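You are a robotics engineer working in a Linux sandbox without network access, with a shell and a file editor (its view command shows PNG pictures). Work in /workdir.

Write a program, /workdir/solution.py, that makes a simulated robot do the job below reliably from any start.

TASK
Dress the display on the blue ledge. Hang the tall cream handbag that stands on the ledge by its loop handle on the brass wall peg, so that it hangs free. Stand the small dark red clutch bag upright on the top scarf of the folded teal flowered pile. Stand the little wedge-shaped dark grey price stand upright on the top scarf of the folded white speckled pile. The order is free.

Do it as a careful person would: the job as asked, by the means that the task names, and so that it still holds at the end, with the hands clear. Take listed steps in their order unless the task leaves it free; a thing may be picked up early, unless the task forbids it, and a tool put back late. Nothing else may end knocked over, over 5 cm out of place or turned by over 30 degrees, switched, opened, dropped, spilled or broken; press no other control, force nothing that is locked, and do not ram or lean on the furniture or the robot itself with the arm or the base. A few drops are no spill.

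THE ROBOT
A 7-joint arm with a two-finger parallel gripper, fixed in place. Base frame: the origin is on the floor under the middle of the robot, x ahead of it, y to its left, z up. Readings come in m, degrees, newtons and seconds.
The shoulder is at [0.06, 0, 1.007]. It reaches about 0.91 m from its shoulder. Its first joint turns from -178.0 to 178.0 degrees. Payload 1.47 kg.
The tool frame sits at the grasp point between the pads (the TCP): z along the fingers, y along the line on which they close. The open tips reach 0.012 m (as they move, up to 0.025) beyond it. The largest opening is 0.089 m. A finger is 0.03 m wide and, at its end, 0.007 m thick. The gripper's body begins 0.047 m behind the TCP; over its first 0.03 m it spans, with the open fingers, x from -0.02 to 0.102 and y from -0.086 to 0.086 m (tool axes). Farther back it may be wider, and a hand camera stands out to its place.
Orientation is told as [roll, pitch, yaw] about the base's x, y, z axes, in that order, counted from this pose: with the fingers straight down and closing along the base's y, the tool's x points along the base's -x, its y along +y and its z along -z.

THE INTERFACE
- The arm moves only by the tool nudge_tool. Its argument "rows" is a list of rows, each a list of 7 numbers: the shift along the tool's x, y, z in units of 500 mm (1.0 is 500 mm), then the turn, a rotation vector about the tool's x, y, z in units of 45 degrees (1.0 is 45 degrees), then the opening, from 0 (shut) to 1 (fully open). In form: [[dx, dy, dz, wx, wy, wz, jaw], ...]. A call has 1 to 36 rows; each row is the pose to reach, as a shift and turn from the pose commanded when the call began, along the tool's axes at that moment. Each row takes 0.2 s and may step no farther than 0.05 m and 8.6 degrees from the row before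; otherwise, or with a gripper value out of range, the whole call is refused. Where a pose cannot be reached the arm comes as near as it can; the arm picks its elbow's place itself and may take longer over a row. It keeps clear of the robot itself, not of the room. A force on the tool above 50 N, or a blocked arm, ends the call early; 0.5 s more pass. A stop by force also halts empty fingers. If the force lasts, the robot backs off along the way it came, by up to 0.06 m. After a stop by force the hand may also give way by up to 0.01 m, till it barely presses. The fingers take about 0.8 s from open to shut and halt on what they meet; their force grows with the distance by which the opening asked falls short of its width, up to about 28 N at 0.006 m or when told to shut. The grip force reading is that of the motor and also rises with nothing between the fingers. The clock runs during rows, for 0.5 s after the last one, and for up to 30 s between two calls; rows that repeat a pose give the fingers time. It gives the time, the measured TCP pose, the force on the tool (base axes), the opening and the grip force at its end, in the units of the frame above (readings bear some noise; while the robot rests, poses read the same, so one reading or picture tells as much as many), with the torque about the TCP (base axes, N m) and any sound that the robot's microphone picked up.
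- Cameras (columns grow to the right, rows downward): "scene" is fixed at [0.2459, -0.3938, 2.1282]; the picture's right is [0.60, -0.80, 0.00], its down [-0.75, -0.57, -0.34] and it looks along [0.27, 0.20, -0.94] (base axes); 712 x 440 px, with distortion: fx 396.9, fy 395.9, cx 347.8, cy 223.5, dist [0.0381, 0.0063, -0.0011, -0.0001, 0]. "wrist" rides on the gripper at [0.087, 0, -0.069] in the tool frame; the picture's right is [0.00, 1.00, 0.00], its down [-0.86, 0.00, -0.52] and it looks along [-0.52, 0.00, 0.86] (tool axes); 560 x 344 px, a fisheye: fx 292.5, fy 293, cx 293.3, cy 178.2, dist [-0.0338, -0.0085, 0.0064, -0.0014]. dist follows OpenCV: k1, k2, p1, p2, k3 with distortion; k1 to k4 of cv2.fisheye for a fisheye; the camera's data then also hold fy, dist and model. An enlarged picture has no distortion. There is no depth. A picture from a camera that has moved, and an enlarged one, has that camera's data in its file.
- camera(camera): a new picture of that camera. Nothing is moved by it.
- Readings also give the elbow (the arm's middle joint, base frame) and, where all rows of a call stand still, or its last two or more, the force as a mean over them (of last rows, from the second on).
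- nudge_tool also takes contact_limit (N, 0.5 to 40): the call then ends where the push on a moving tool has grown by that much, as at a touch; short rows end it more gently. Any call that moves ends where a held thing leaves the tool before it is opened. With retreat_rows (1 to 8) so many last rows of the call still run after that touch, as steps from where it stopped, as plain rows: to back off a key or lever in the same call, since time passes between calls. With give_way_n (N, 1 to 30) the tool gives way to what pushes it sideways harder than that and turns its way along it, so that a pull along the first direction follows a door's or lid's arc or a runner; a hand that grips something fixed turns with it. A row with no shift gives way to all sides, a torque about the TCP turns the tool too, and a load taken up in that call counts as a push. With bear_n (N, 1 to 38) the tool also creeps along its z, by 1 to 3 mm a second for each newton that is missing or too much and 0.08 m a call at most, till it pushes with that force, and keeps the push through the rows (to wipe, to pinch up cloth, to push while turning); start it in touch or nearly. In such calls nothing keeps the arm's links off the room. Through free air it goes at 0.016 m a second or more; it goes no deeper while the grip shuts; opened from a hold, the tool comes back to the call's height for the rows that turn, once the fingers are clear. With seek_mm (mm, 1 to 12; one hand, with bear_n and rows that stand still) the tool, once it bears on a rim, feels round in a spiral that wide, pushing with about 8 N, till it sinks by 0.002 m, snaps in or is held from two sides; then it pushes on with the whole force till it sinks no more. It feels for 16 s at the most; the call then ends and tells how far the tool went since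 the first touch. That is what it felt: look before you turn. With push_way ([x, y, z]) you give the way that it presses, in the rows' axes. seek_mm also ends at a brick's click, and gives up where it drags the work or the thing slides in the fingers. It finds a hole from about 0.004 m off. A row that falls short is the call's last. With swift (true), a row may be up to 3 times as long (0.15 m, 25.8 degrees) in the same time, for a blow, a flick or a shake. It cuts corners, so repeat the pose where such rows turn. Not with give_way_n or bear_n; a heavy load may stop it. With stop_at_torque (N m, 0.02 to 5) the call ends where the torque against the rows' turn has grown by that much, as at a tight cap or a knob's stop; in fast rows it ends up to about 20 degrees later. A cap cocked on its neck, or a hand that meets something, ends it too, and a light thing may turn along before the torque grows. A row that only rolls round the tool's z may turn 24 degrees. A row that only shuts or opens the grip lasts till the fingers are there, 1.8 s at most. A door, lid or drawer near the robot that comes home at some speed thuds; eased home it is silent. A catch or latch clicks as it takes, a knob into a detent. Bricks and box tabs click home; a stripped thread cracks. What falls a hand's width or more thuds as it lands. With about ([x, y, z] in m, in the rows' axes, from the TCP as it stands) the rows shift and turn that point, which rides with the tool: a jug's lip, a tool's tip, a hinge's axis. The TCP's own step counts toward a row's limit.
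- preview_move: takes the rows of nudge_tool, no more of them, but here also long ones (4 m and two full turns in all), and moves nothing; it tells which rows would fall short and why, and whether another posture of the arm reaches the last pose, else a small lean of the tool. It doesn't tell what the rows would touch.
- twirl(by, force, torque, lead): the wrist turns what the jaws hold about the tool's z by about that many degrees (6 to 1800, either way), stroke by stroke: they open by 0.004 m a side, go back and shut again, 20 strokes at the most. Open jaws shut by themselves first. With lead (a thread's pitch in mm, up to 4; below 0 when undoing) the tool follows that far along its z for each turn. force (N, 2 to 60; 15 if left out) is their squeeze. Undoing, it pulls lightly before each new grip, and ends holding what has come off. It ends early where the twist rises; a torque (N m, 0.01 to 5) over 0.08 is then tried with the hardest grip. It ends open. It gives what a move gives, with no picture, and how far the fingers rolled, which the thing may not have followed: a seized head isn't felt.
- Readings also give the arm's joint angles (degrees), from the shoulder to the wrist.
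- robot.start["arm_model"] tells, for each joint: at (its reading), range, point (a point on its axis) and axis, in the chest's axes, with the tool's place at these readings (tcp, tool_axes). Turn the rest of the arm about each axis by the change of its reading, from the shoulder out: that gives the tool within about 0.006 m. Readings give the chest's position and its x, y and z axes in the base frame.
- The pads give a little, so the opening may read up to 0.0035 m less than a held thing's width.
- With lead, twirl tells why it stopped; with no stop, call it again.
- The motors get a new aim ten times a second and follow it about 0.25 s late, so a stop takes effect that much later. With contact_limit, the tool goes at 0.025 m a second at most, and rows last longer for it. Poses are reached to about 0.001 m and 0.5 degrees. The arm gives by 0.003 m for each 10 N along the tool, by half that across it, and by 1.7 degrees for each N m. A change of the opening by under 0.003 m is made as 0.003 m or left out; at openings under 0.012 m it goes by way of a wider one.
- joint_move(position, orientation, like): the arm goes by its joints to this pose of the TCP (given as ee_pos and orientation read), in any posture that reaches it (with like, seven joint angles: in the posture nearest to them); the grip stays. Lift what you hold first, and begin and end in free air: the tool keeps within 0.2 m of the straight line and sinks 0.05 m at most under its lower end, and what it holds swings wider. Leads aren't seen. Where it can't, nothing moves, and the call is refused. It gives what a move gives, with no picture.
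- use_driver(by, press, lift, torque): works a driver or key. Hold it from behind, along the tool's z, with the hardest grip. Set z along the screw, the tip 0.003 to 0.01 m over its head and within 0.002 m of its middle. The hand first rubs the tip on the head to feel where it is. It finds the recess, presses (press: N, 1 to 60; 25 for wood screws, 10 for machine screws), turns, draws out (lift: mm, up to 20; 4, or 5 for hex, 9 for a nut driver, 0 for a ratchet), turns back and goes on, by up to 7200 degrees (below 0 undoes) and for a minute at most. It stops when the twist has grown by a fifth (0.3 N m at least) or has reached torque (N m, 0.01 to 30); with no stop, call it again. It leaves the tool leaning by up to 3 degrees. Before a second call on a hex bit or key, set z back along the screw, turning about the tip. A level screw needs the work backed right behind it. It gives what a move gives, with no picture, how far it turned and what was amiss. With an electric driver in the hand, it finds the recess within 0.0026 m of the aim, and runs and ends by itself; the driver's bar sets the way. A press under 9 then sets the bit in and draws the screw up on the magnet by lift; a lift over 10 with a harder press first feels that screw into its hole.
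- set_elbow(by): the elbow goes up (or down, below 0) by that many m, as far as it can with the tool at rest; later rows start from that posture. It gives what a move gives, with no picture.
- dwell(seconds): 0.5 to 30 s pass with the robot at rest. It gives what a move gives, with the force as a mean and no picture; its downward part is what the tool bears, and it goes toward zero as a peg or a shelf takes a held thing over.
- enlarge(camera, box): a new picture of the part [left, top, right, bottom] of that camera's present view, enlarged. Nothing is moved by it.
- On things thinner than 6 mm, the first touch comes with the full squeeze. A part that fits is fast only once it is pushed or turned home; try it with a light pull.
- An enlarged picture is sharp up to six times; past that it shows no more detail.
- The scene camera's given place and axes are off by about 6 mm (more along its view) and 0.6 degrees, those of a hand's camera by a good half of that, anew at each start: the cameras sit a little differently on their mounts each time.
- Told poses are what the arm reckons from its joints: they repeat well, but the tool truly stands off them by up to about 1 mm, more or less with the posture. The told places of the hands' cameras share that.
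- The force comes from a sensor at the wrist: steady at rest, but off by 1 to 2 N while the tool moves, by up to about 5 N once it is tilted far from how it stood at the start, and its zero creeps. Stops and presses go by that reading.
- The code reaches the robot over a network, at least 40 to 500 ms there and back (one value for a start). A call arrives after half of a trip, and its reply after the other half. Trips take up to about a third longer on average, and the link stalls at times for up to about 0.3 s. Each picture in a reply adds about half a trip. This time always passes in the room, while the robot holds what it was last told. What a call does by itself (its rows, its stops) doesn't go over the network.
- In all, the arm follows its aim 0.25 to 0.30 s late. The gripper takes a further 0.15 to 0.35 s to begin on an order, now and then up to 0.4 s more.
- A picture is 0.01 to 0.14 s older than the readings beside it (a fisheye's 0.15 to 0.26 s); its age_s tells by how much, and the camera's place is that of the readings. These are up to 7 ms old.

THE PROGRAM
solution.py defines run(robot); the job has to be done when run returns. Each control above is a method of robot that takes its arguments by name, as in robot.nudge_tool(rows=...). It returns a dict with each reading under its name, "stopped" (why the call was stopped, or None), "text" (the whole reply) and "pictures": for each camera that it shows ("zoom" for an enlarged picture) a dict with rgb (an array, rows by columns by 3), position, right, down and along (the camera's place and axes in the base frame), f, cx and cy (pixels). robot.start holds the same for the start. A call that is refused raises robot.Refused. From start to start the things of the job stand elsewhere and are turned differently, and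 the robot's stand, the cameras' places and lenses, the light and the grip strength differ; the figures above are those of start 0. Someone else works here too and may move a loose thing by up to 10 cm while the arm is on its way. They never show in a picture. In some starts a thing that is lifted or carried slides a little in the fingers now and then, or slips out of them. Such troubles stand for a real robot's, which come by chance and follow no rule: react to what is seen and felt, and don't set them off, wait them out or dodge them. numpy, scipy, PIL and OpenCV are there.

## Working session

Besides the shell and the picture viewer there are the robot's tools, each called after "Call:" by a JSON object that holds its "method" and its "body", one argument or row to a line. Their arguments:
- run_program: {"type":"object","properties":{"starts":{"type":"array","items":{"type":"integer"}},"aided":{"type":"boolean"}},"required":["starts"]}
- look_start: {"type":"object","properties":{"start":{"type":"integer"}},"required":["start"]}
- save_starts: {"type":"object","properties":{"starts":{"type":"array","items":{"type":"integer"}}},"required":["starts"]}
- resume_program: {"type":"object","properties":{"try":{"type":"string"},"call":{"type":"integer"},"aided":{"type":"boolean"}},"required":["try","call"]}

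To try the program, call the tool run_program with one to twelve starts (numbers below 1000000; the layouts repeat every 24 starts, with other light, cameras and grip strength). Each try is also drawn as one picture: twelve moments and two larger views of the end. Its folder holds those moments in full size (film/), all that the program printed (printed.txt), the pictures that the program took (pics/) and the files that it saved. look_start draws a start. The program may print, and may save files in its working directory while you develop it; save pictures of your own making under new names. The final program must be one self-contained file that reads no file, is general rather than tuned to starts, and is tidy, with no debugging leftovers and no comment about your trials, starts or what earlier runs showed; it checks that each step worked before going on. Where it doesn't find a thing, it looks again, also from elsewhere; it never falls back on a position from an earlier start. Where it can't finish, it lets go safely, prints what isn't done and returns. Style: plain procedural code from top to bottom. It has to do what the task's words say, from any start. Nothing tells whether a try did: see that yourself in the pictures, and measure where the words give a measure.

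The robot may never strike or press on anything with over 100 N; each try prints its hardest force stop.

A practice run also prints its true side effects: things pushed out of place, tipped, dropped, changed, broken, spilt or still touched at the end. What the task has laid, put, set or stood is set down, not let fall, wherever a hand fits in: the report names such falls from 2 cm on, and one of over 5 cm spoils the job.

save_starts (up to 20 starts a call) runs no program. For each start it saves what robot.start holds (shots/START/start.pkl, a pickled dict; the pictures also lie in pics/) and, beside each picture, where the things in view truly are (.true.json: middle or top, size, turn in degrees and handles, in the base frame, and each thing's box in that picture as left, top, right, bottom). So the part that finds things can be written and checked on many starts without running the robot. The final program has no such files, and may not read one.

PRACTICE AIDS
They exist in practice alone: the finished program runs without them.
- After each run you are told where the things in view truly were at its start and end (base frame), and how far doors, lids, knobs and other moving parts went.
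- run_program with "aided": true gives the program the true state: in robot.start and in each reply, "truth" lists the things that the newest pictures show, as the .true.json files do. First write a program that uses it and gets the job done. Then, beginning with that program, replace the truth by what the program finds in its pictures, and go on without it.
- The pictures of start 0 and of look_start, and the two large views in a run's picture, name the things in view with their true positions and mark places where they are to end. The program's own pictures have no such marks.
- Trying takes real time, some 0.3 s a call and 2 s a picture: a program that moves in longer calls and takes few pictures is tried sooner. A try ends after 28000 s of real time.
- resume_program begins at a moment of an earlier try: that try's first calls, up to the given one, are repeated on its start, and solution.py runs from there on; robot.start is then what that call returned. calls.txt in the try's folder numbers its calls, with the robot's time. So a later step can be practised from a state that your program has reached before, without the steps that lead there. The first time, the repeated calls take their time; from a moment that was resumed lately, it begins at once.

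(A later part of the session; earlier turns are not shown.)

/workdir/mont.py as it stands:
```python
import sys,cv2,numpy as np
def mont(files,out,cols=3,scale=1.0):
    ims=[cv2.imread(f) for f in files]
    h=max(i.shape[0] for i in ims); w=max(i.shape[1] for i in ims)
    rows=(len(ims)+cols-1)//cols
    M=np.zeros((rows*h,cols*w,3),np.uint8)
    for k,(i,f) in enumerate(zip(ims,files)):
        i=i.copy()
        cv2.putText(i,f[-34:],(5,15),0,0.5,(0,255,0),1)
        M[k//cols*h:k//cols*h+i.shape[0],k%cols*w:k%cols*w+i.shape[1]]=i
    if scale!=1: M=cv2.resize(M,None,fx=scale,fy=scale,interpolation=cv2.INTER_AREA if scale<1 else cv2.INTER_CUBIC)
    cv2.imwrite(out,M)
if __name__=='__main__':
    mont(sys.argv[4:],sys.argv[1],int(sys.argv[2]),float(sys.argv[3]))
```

View /workdir/v/a.png

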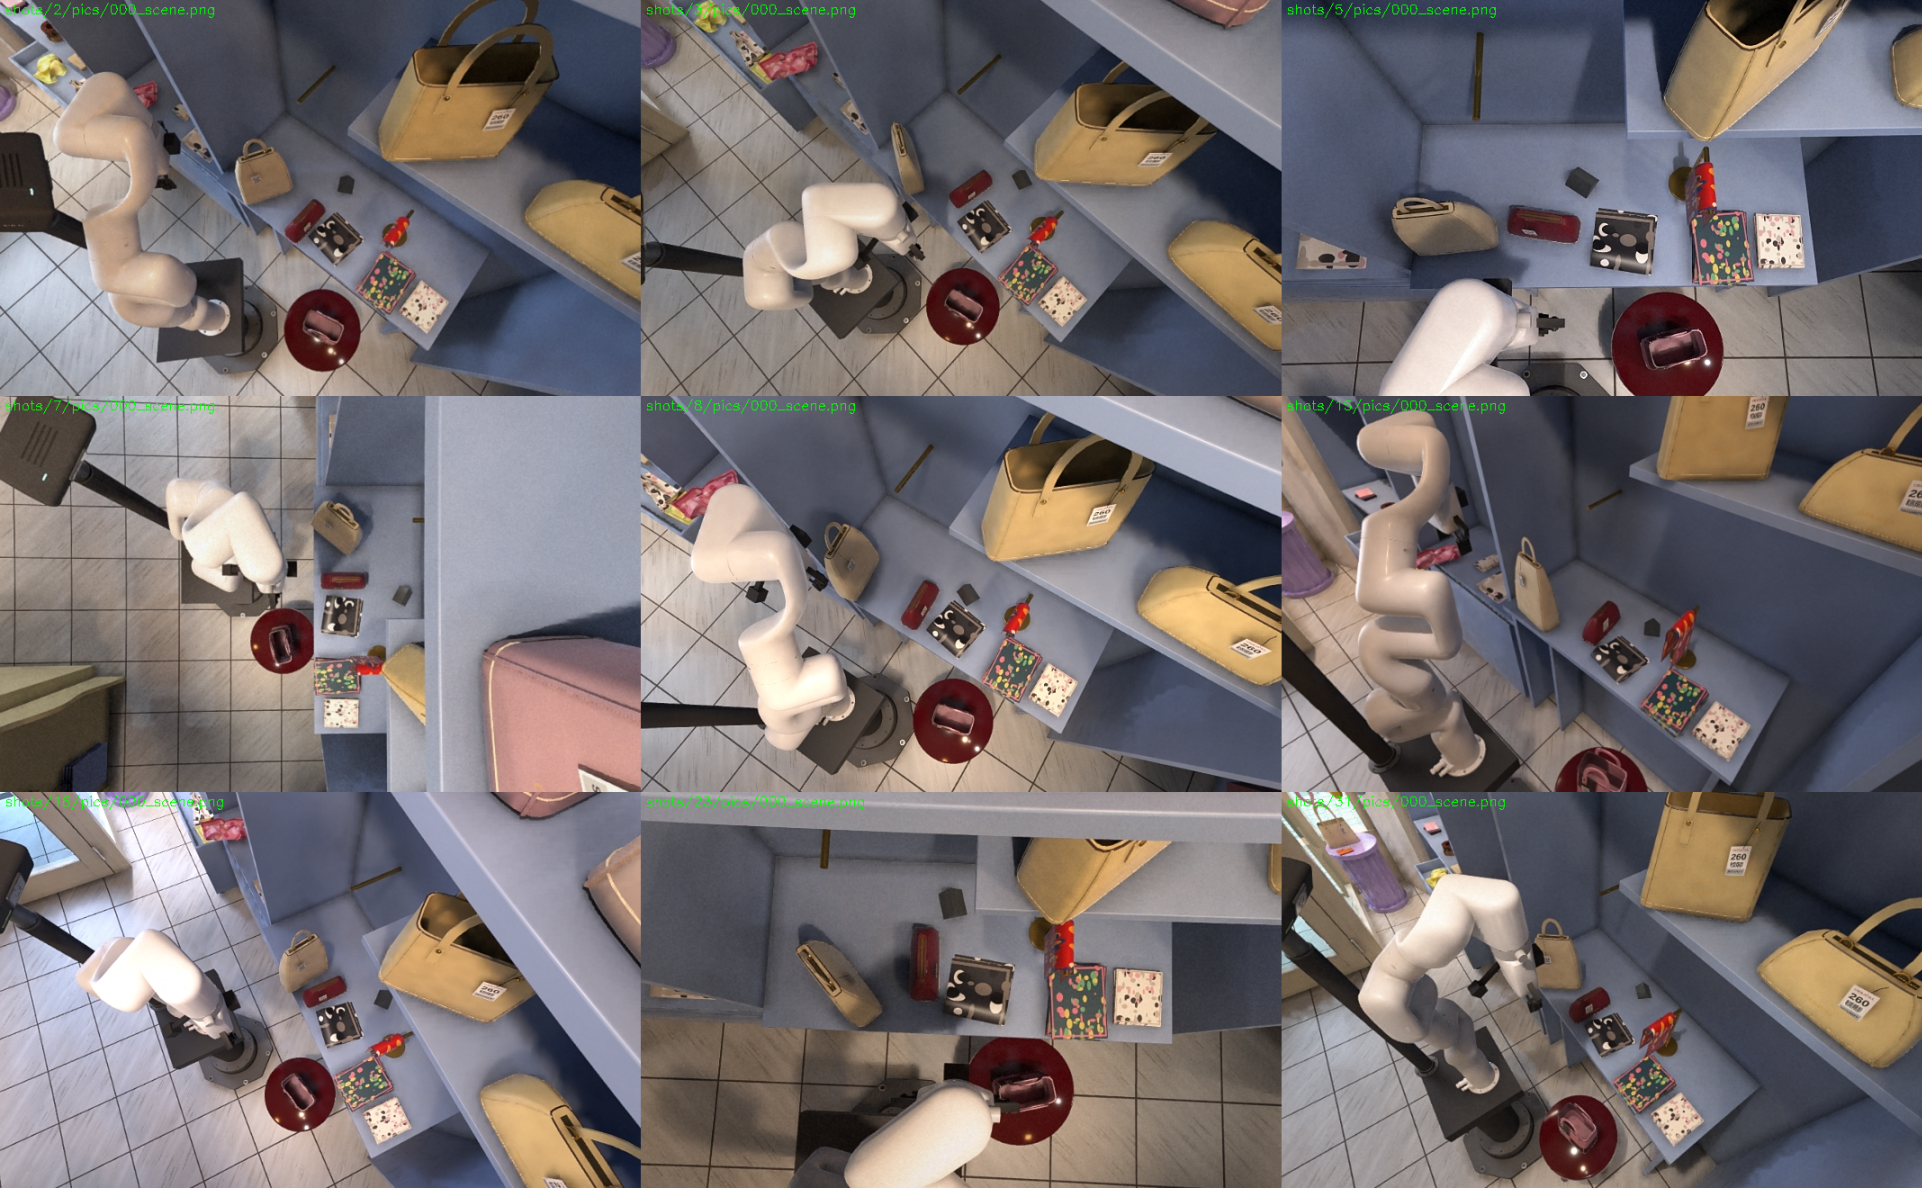

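View /workdir/v/b.png

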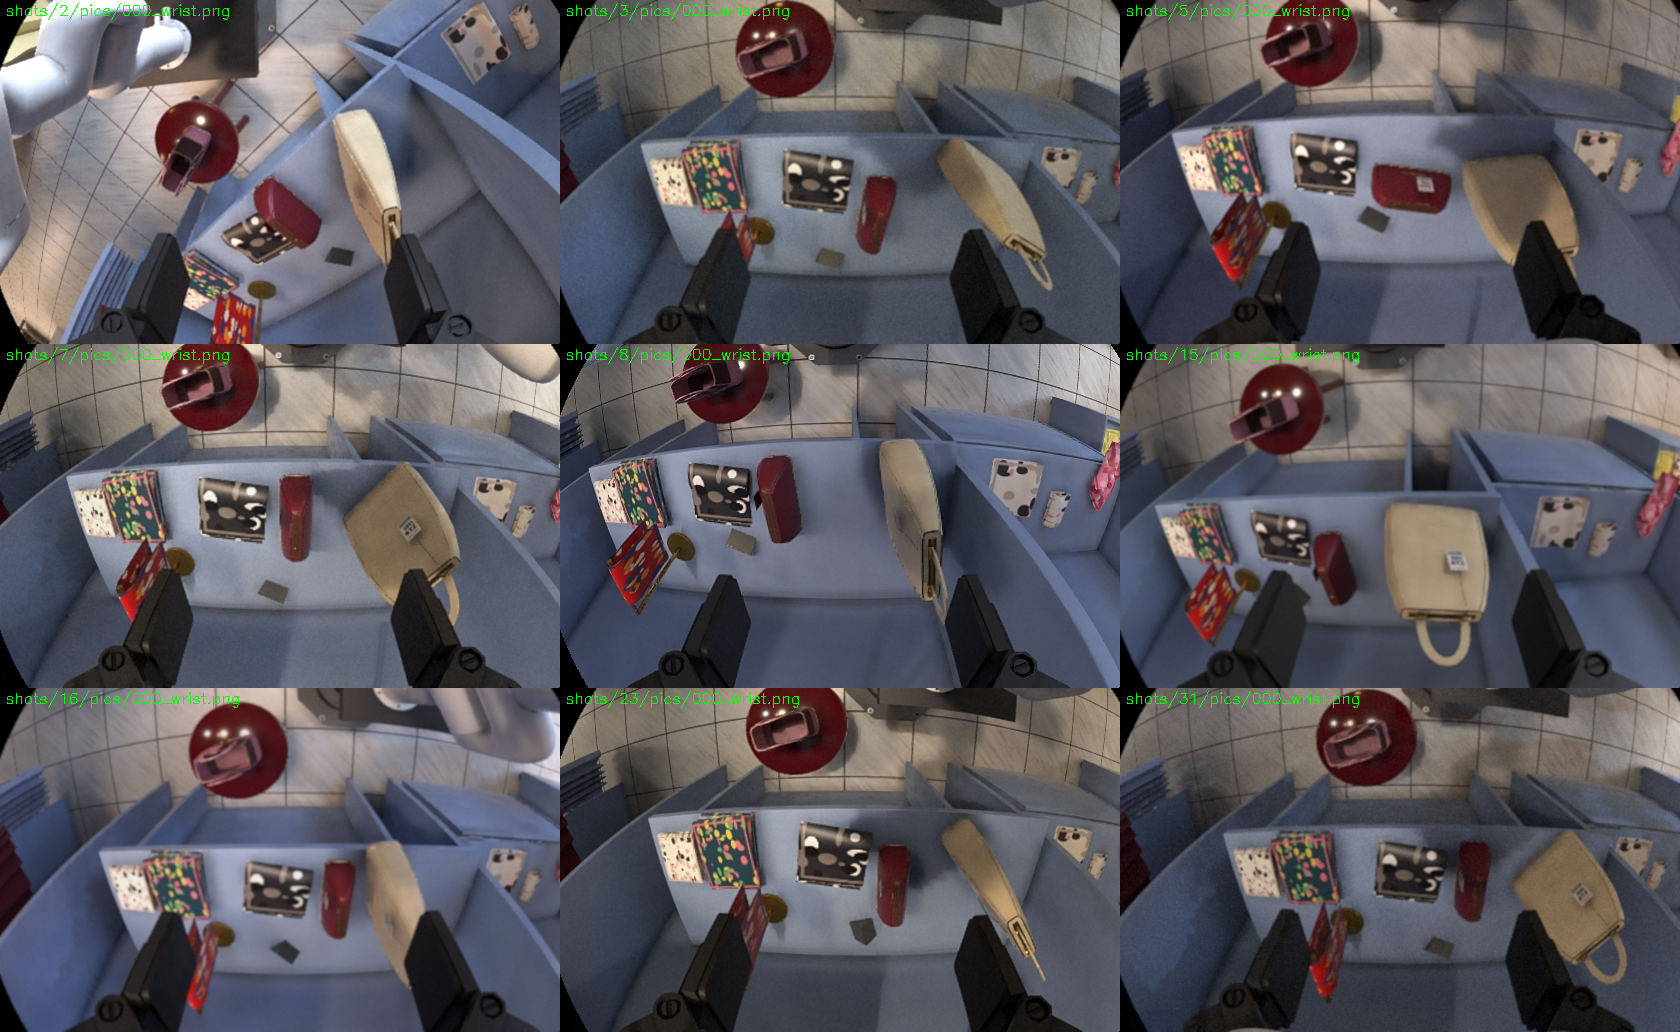

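```bash
cd /workdir && cat > lib.py <<'E'
import numpy as np, cv2, pickle, json
from scipy.spatial.transform import Rotation as Rot
R0=np.diag([-1.,1,-1])
def load(s):
    d=pickle.load(open(f'/workdir/shots/{s}/start.pkl','rb'))
    t=json.load(open(f'/workdir/shots/{s}/pics/000_scene.true.json'))['things']+json.load(open(f'/workdir/shots/{s}/pics/000_wrist.true.json'))['things']
    return d,t
def loadpic(f):
    p=json.load(open(f[:-4]+'.json'))
    for k in ('position','right','down','along'): p[k]=np.array(p[k])
    p['rgb']=cv2.imread(f)[:,:,::-1].copy()
    return p
def axes(p): return np.array([p['right'],p['down'],p['along']],float)
def project(p,P):
    P=np.asarray(P,float); c=(P-np.asarray(p['position']))@axes(p).T
    x,y,z=c[...,0],c[...,1],c[...,2]
    k=p.get('dist'); m=p.get('model')
    if m=='fisheye':
        r=np.hypot(x,y)+1e-12; t=np.arctan2(r,z); t2=t*t
        s=t*(1+t2*(k[0]+t2*(k[1]+t2*(k[2]+t2*k[3]))))/r
        u,v=x*s,y*s
    else:
        u,v=x/z,y/z
        if k is not None and m=='radial':
            r2=u*u+v*v; s=1+r2*(k[0]+r2*(k[1]+r2*k[4]))
            u,v=u*s+2*k[2]*u*v+k[3]*(r2+2*u*u), v*s+k[2]*(r2+2*v*v)+2*k[3]*u*v
    return np.stack([u*p['f']+p['cx'],v*p.get('fy',p['f'])+p['cy']],-1)
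def rays(p,uv):
    uv=np.asarray(uv,float); u=(uv[...,0]-p['cx'])/p['f']; v=(uv[...,1]-p['cy'])/p.get('fy',p['f'])
    k=p.get('dist'); m=p.get('model')
    if m=='fisheye':
        rd=np.hypot(u,v)+1e-12; t=rd.copy()
        for _ in range(12):
            t2=t*t; t=rd/(1+t2*(k[0]+t2*(k[1]+t2*(k[2]+t2*k[3]))))
        c=np.stack([u/rd*np.sin(t),v/rd*np.sin(t),np.cos(t)],-1)
    else:
        x,y=u,v
        if m=='radial':
            for _ in range(12):
                r2=x*x+y*y; s=1+r2*(k[0]+r2*(k[1]+r2*k[4]))
                x,y=(u-2*k[2]*x*y-k[3]*(r2+2*x*x))/s,(v-k[2]*(r2+2*y*y)-2*k[3]*x*y)/s
        c=np.stack([x,y,np.ones_like(x)],-1); c/=np.linalg.norm(c,axis=-1,keepdims=True)
    return c@axes(p)
def onplane(p,uv,val,ax=2):
    d=rays(p,uv); o=np.asarray(p['position'])
    return o+d*((val-o[ax])/d[...,ax])[...,None]
def tri(obs):
    A=np.zeros((3,3)); b=np.zeros(3)
    for p,uv in obs:
        d=rays(p,uv); M=np.eye(3)-np.outer(d,d); A+=M; b+=M@np.asarray(p['position'])
    return np.linalg.solve(A,b)
E
python3 - <<'E'
from lib import *
np.set_printoptions(precision=3,suppress=True)
for s in (0,5,15):
    d,t=load(s); p=d['pictures']['scene']
    pg=[a for a in t if 'peg' in a['name']][0]
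    P=np.array(pg['top'])
    print(s,P,[project(p,P+[dx,0,0]) for dx in (-0.07,0,0.07,0.14)])
d,t=load(5); p=d['pictures']['scene']
print(onplane(p,[[160,135],[582,152],[598,315],[140,320]],0.87))
for s in (0,1,2): print(load(s)[0]['arm_model'])
E
python3 mont.py v/a.png 1 2 shots/5/pics/000_scene.png
```

```text
0 [0.76 0.05 1.28] [array([314.223, 105.595]), array([331.245,  87.298]), array([347.687,  69.575]), array([363.591,  52.384])]
5 [0.76 0.05 1.28] [array([218.407, 127.099]), array([220.516,  87.784]), array([222.509,  49.764]), array([224.396,  12.94 ])]
15 [0.81 0.1  1.28] [array([336.045, 123.245]), array([351.356, 114.814]), array([365.708, 106.893]), array([379.192,  99.435])]
[[ 0.855  0.283  0.87 ]
 [ 0.808 -0.706  0.87 ]
 [ 0.43  -0.7    0.87 ]
 [ 0.422  0.292  0.87 ]]
{'at': [98.79, -25.57, -41.81, 55.85, -26.95, 140.67, -141.57], 'range': [[-175.0, 175.0], [-116.0, 118.0], [-175.0, 175.0], [-3.0, 181.0], [-175.0, 175.0], [-95.0, 178.0], [-175.0, 175.0]], 'point': [[0.06, 0.0, 0.0], [0.06, 0.0, 0.0], [0.0793, -0.125, 0.2643], [0.1085, -0.0847, 0.2812], [0.2589, -0.0102, 0.5897], [0.2589, -0.0102, 0.5897], [0.3183, 0.037, 0.4925]], 'axis': [[0.0, 0.0, 1.0], [-0.9883, -0.1528, 0.0], [0.066, -0.4265, 0.9021], [-0.8285, 0.4805, 0.2877], [0.4973, 0.3948, 0.7725], [-0.6218, 0.7832, 0.0], [-0.0011, -0.001, -1.0]], 'slides': [False, False, False, False, False, False, False], 'tcp': [0.3181, 0.0368, 0.3428], 'tool_axes': [[-1.0, -0.0002, 0.0011], [-0.0002, 1.0, -0.001], [-0.0011, -0.001, -1.0]]}
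{'at': [68.69, -14.18, -28.48, 57.75, -9.59, 134.3, -145.81], 'range': [[-175.0, 175.0], [-116.0, 118.0], [-175.0, 175.0], [-3.0, 181.0], [-175.0, 175.0], [-95.0, 178.0], [-175.0, 175.0]], 'point': [[0.06, 0.0, 0.0], [0.06, 0.0, 0.0], [0.0339, -0.0669, 0.2841], [0.0735, -0.0343, 0.2954], [0.2386, 0.0631, 0.5896], [0.2386, 0.0631, 0.5896], [0.3017, 0.1058, 0.4927]], 'axis': [[0.0, 0.0, 1.0], [-0.9317, 0.3634, 0.0], [-0.089, -0.2282, 0.9695], [-0.6509, 0.7501, 0.1168], [0.5901, 0.4031, 0.6994], [-0.5623, 0.827, -0.0022], [0.0025, -0.001, -1.0]], 'slides': [False, False, False, False, False, False, False], 'tcp': [0.3021, 0.1056, 0.3429], 'tool_axes': [[-1.0, -0.0005, -0.0025], [-0.0005, 1.0, -0.001], [0.0025, -0.001, -1.0]]}
{'at': [66.29, -3.63, 10.99, 49.55, 1.13, 133.94, -101.85], 'range': [[-175.0, 175.0], [-116.0, 118.0], [-175.0, 175.0], [-3.0, 181.0], [-175.0, 175.0], [-95.0, 178.0], [-175.0, 175.0]], 'point': [[0.06, 0.0, 0.0], [0.06, 0.0, 0.0], [0.0525, -0.017, 0.2924], [0.0641, 0.0341, 0.2957], [0.1031, 0.2227, 0.5894], [0.1031, 0.2227, 0.5894], [0.1186, 0.2972, 0.4925]], 'axis': [[0.0, 0.0, 1.0], [-0.9156, 0.4021, 0.0], [-0.0255, -0.058, 0.998], [-0.9753, 0.2206, -0.0121], [0.1505, 0.7033, 0.6948], [-0.9783, 0.2072, 0.0021], [-0.0018, 0.0017, -1.0]], 'slides': [False, False, False, False, False, False, False], 'tcp': [0.1184, 0.2974, 0.3427], 'tool_axes': [[-1.0, 0.002, 0.0018], [0.002, 1.0, 0.0017], [-0.0018, 0.0017, -1.0]]}
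```

View /workdir/v/a.png

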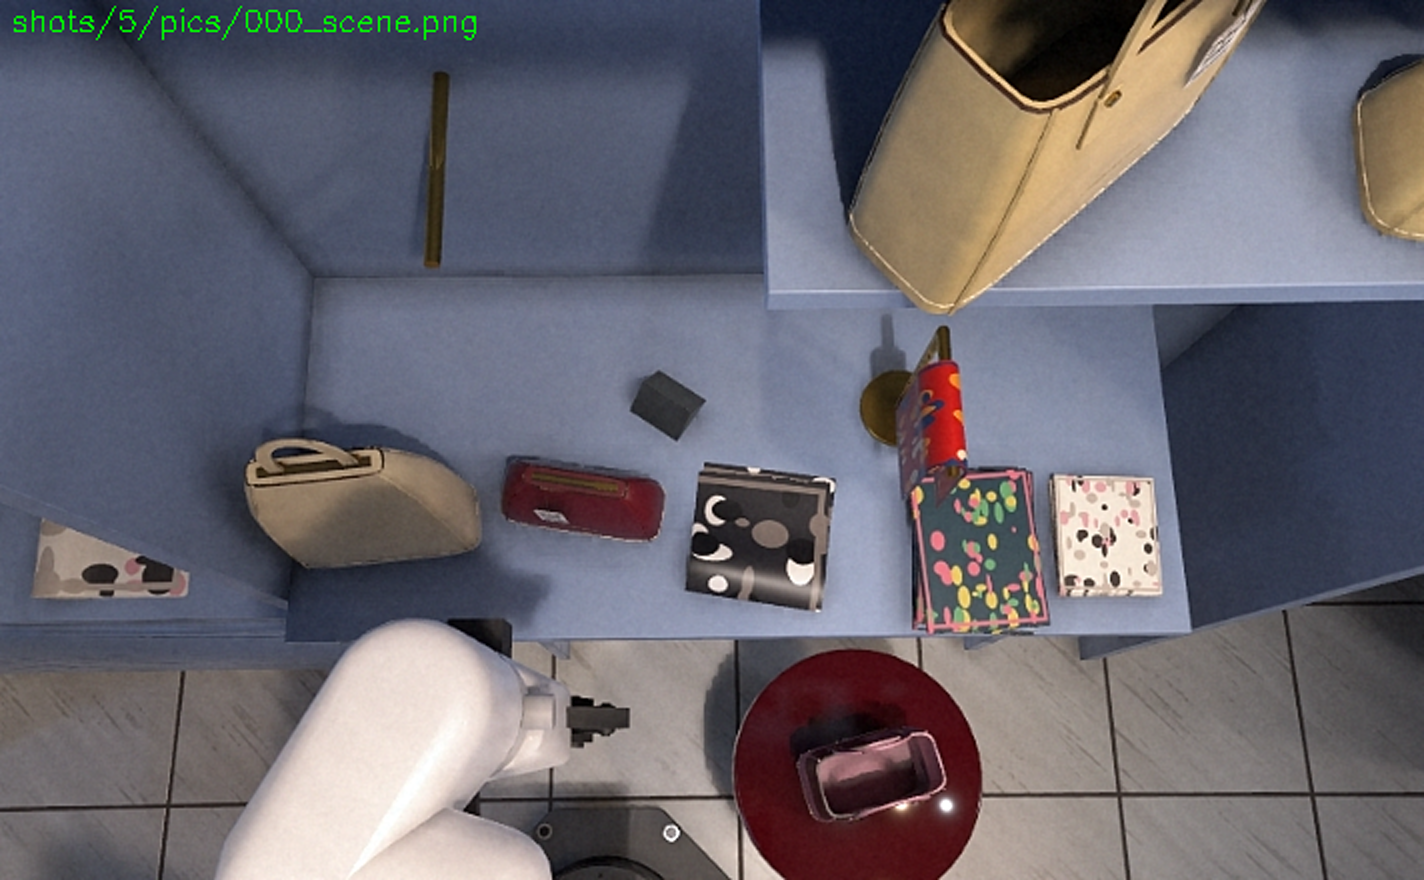

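```bash
cd /workdir && cat > solution.py <<'E'
import numpy as np
from scipy.spatial.transform import Rotation as Rot
R0=np.diag([-1.,1,-1])
def pose(r):
    return np.array(r['ee_pos']), Rot.from_euler('xyz',r['orientation'],degrees=True).as_matrix()@R0
def tool(yaw,lean,roll=0):
    return Rot.from_euler('ZY',[yaw,-lean],degrees=True).as_matrix()@R0@Rot.from_euler('z',roll,degrees=True).as_matrix()
def go(robot,r,p,R,jaw=1.0):
    p0,Ra=pose(r)
    d=Ra.T@(np.array(p)-p0); w=Rot.from_matrix(Ra.T@R).as_rotvec()
    n=int(max(np.linalg.norm(d)/0.04,np.degrees(np.linalg.norm(w))/7,1))+1
    rows=[[*(d*k/n/0.5),*(np.degrees(w)*k/n/45),jaw] for k in range(1,n+1)]
    rows=[[float(x) for x in q] for q in rows]
    print(robot.preview_move(rows=rows)['text'])
    r=robot.nudge_tool(rows=rows); print(r['text'], list(r['pictures']), list(r))
    return r
def run(robot):
    r=robot.start
    for box in ([290,165,410,240],[190,20,260,140],[110,200,250,290],[240,215,345,280],[420,150,600,330]):
        z=robot.enlarge(camera='scene',box=box); print(z['text'],{k:(v if k!='rgb' else v.shape) for k,v in z['pictures']['zoom'].items()})
    r=go(robot,r,[0.36,0.0,1.30],tool(0,40))
    z=robot.camera(camera='wrist'); print(z['text'])
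    r=go(robot,r,[0.40,0.1,1.25],tool(10,60))
    robot.camera(camera='wrist')
    z=robot.enlarge(camera='wrist',box=[200,60,480,232]); print(z['text'],{k:(v if k!='rgb' else v.shape) for k,v in z['pictures']['zoom'].items()})
    r=go(robot,r,[0.55,-0.15,1.25],tool(20,60))
    robot.camera(camera='wrist')
    r=go(robot,r,[0.6,-0.15,1.05],tool(0,30))
    robot.camera(camera='wrist')
    z=robot.enlarge(camera='wrist',box=[220,100,420,230])
    r=go(robot,r,[0.45,-0.2,1.15],tool(-45,40))
    robot.camera(camera='wrist')
    robot.camera(camera='scene')
E
```

```text
(no output)
```

Call:
{"method": "run_program", "body": {
  "starts": [5],
  "aided": true
}}

```text
start 5: the program ran to its end; ended at 20 s after 23 calls; force stops 0; side effects: none; picture: runs/004_start5/film.png
truly, at the start (base frame, m): handbag middle [0.55, 0.178, 1.048], turned 96.0 degrees; brass scarf peg top [0.76, 0.05, 1.28], turned 0.0 degrees; price stand middle [0.688, -0.128, 0.886], turned 55.0 degrees; folded scarf middle [0.53, -0.605, 0.885], turned -2.0 degrees; clutch bag middle [0.575, -0.034, 0.92], turned -99.0 degrees; folded scarf middle [0.511, -0.46, 0.905], turned 4.0 degrees
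truly, at the end (base frame, m): handbag middle [0.55, 0.178, 1.048], turned 96.0 degrees; brass scarf peg top [0.76, 0.05, 1.28], turned 0.0 degrees; price stand middle [0.688, -0.128, 0.886], turned 55.0 degrees; folded scarf middle [0.53, -0.605, 0.885], turned -2.0 degrees; clutch bag middle [0.575, -0.034, 0.92], turned -99.0 degrees; folded scarf middle [0.511, -0.46, 0.905], turned 4.0 degrees; silk scarf middle [0.598, -0.389, 1.039], its own corners [[0.545, -0.408, 0.956], [0.645, -0.406, 0.954], [0.651, -0.37, 0.958], [0.551, -0.372, 0.957]], 14% lying open; silk scarf middle [0.54, -0.238, 0.873], its own corners [[0.597, -0.316, 0.87], [0.6, -0.315, 0.87], [0.596, -0.31, 0.871], [0.593, -0.31, 0.871]], 30% lying open; scarf stand middle [0.632, -0.39, 0.998], turned 0.0 degrees; folded scarf middle [0.518, -0.46, 0.895], turned -3.0 degrees; folded scarf middle [0.514, -0.46, 0.885], turned -2.0 degrees; folded scarf middle [0.512, -0.46, 0.875], turned -3.0 degrees
tion', 'ft_force', 'moment', 'opening', 'grasp_force', 'joint angles', 'elbow', "joints allow a turn about the tool's z of", 'chest position', 'chest axes', 'truth', 'pictures']
1.63 times; it has an f, cx and cy of its own {'position': array([0.2983, 0.0827, 1.21  ]), 'right': array([-0.1722,  0.9851, -0.004 ]), 'down': array([-2.020e-02,  6.000e-04,  9.998e-01]), 'along': array([0.9849, 0.1723, 0.0198]), 'f': 475.5, 'cx': 168.3, 'cy': 350.9, 'age_s': 0.197, 'rgb': (560, 560, 3)}
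every row is in reach
clock: 12.0
ee_pos: [0.5509, -0.1495, 1.2498]
orientation: [0.1, -59.9, 20.3]
ft_force: [0.6, -2.3, -1.9]
moment: [0.26, -0.19, 0.31]
opening: 0.089
grasp_force: 0.1
joint angles: [-100.4, -32.7, 45.1, 110.9, 81.7, 82.5, 98.2]
elbow: [0.12, 0.1179, 1.2739]
joints allow a turn about the tool's z of: [70.0, -270.0]
chest position: [-0.0, -0.0001, 1.0069]
chest axes: [[1.0, -0.0001, 0.0], [0.0001, 1.0, 0.0], [0.0, 0.0, 1.0]] [] ['stopped', 'text', 'clock', 'ee_pos', 'orientation', 'ft_force', 'moment', 'opening', 'grasp_force', 'joint angles', 'elbow', "joints allow a turn about the tool's z of", 'chest position', 'chest axes', 'truth', 'pictures']
every row is in reach
clock: 15.1
ee_pos: [0.6007, -0.1497, 1.0494]
orientation: [0.2, -30.2, -0.3]
ft_force: [-0.4, -1.1, 0.2]
moment: [0.15, -0.04, 0.09]
opening: 0.089
grasp_force: 0.1
joint angles: [-115.5, -46.4, 74.0, 113.5, 70.1, 67.7, 120.7]
elbow: [0.1929, 0.161, 1.22]
joints allow a turn about the tool's z of: [50.0, -320.0]
chest position: [-0.0, -0.0001, 1.0069]
chest axes: [[1.0, 0.0, 0.0], [0.0, 1.0, 0.0], [0.0, 0.0, 1.0]] [] ['stopped', 'text', 'clock', 'ee_pos', 'orientation', 'ft_force', 'moment', 'opening', 'grasp_force', 'joint angles', 'elbow', "joints allow a turn about the tool's z of", 'chest position', 'chest axes', 'truth', 'pictures']
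every row is in reach
clock: 18.8
ee_pos: [0.4492, -0.1997, 1.1511]
orientation: [0.1, -40.1, -45.0]
ft_force: [0.5, -1.5, 0.6]
moment: [0.22, 0.1, 0.07]
opening: 0.089
grasp_force: 0.0
joint angles: [-104.3, -69.6, 45.3, 129.4, 60.6, 70.1, 155.2]
elbow: [0.1609, 0.245, 1.1441]
joints allow a turn about the tool's z of: [20.0, -360.0]
chest position: [-0.0, -0.0001, 1.0069]
chest axes: [[1.0, 0.0, 0.0], [0.0, 1.0, 0.0], [0.0, 0.0, 1.0]] [] ['stopped', 'text', 'clock', 'ee_pos', 'orientation', 'ft_force', 'moment', 'opening', 'grasp_force', 'joint angles', 'elbow', "joints allow a turn about the tool's z of", 'chest position', 'chest axes', 'truth', 'pictures']
```

```bash
cd /workdir && ls -R runs/004_start5 | head -60; cat runs/004_start5/calls.txt; head -c 3000 runs/004_start5/printed.txt; python3 mont.py v/a.png 3 1 runs/004_start5/pics/*zoom*.png; python3 mont.py v/b.png 3 1 runs/004_start5/pics/*wrist.png
```

```text
runs/004_start5:
calls.txt
film
film.png
pics
printed.txt
solution.py

runs/004_start5/film:
00_0s.png
01_0s.png
02_6s.png
03_6s.png
04_12s.png
05_12s.png
06_19s.png
07_19s.png
08_20s.png
09_20s.png
10_20s.png
11_20s.png

runs/004_start5/pics:
000_scene.json
000_scene.png
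000_wrist.json
000_wrist.png
001_zoom.json
001_zoom.png
002_zoom.json
002_zoom.png
003_zoom.json
003_zoom.png
004_zoom.json
004_zoom.png
005_zoom.json
005_zoom.png
009_wrist.json
009_wrist.png
012_wrist.json
012_wrist.png
013_zoom.json
013_zoom.png
017_wrist.json
017_wrist.png
020_wrist.json
020_wrist.png
021_zoom.json
021_zoom.png
025_wrist.json
025_wrist.png
026_scene.json
026_scene.png
1 0.2 s enlarge
2 0.7 s enlarge
3 1.2 s enlarge
4 1.7 s enlarge
5 2.2 s enlarge
6 2.7 s preview_move
7 5.6 s nudge_tool
8 6.0 s camera
9 6.5 s preview_move
10 8.2 s nudge_tool
11 8.5 s camera
12 9.0 s enlarge
13 9.5 s preview_move
14 12.0 s nudge_tool
15 12.4 s camera
16 12.9 s preview_move
17 15.1 s nudge_tool
18 15.5 s camera
19 16.0 s enlarge
20 16.5 s preview_move
21 18.8 s nudge_tool
22 19.1 s camera
23 19.7 s camera
5.89 times; it has an f, cx and cy of its own {'position': array([ 0.2913, -0.1575,  2.1603]), 'right': array([-0.0039, -1.    ,  0.    ]), 'down': array([-0.9658,  0.0038, -0.2592]), 'along': array([ 0.2592, -0.001 , -0.9658]), 'f': 3462.1, 'cx': 342.8, 'cy': 345.1, 'age_s': 0.114, 'rgb': (443, 712, 3)}
3.71 times; it has an f, cx and cy of its own {'position': array([ 0.2913, -0.1575,  2.1603]), 'right': array([-0.0039, -1.    ,  0.    ]), 'down': array([-0.9658,  0.0038, -0.2592]), 'along': array([ 0.2592, -0.001 , -0.9658]), 'f': 2181.8, 'cx': 809.3, 'cy': 751.8, 'age_s': 0.136, 'rgb': (443, 712, 3)}
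4.91 times; it has an f, cx and cy of its own {'position': array([ 0.2913, -0.1575,  2.1603]), 'right': array([-0.0039, -1.    ,  0.    ]), 'down': array([-0.9658,  0.0038, -0.2592]), 'along': array([ 0.2592, -0.001 , -0.9658]), 'f': 2888.7, 'cx': 1176.0, 'cy': 115.4, 'age_s': 0.137, 'rgb': (443, 712, 3)}
6.79 times; it has an f, cx and cy of its own {'position': array([ 0.2913, -0.1575,  2.1603]), 'right': array([-0.0039, -1.    ,  0.    ]), 'down': array([-0.9658,  0.0038, -0.2592]), 'along': array([ 0.2592, -0.001 , -0.9658]), 'f': 3996.0, 'cx': 731.2, 'cy': 57.8, 'age_s': 0.139, 'rgb': (443, 712, 3)}
2.46 times; it has an f, cx and cy of its own {'position': array([ 0.2913, -0.1575,  2.1603]), 'right': array([-0.0039, -1.    ,  0.    ]), 'down': array([-0.9658,  0.0038, -0.2592]), 'along': array([ 0.2592, -0.001 , -0.9658]), 'f': 1444.4, 'cx': -40.2, 'cy': 180.5, 'age_s': 0.117, 'rgb': (443, 712, 3)}
every row is in reach
clock: 5.6
ee_pos: [0.36, -0.0008, 1.3001]
orientation: [0.2, -40.0, -0.1]
ft_force: [0.2, -1.3, -0.4]
moment: [0.15, -0.02, 0.12]
opening: 0.089
grasp_force: 0.0
joint angles: [-81.7, -63.5, 15.6, 112.4, 54.5, 104.8, 134.2]
elbow: [0.0401, 0.2389, 1.1831]
joints allow a turn about the tool's z of: [50.0, 0.0]
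chest position: [-0.0, -0.0001, 1.0069]
chest axes: [[1.0, 0.0, 0.0], [0.0, 1.0, 0.0], [0.0, 0.0, 1.0]] [] ['stopped', 'text', 'clock', 'ee_pos', 'orientation', 'ft_force', 'moment', 'opening', 'grasp_force', 'joint angles', 'elbow', "joints allow a turn about the tool's z of", 'chest position', 'chest axes', 'truth', 'pictures']
taken
every row is in reach
clock: 8.2
ee_pos: [0.4001, 0.1003, 1.2495]
orientation: [-0.5, -59.9, 10.2]
ft_force: [0.5, -2.4, -1.9]
moment: [0.23, -0.21, 0.33]
opening: 0.089
grasp_force: 0.0
joint angles: [-74.2, -88.5, 21.0, 137.5, 79.2, 91.7, 133.3]
elbow: [-0.0008, 0.2858, 1.0641]
joints allow a turn about the tool's z of: [40.0, -80.0]
chest position: [-0.0, -0.0001, 1.0069]
chest axes: [[1.0, 0.0, 0.0], [0.0, 1.0, 0.0], [0.0, 0.0, 1.0]] [] ['stopped', 'text', 'clock', 'ee_pos', 'orientation', 'ft_force', 'moment', 'opening', 'grasp_force', 'joint angles', 'elbow', "joints allow a turn about the tool's z of", 'chest position', 'chest axes', 'truth', 'pictures']
1.63 times; it has an f, cx and cy of its own {'position': array([0.2983, 0.0827, 1.21  ]), 'right': array([-0.1722,  0.9851, -0
```

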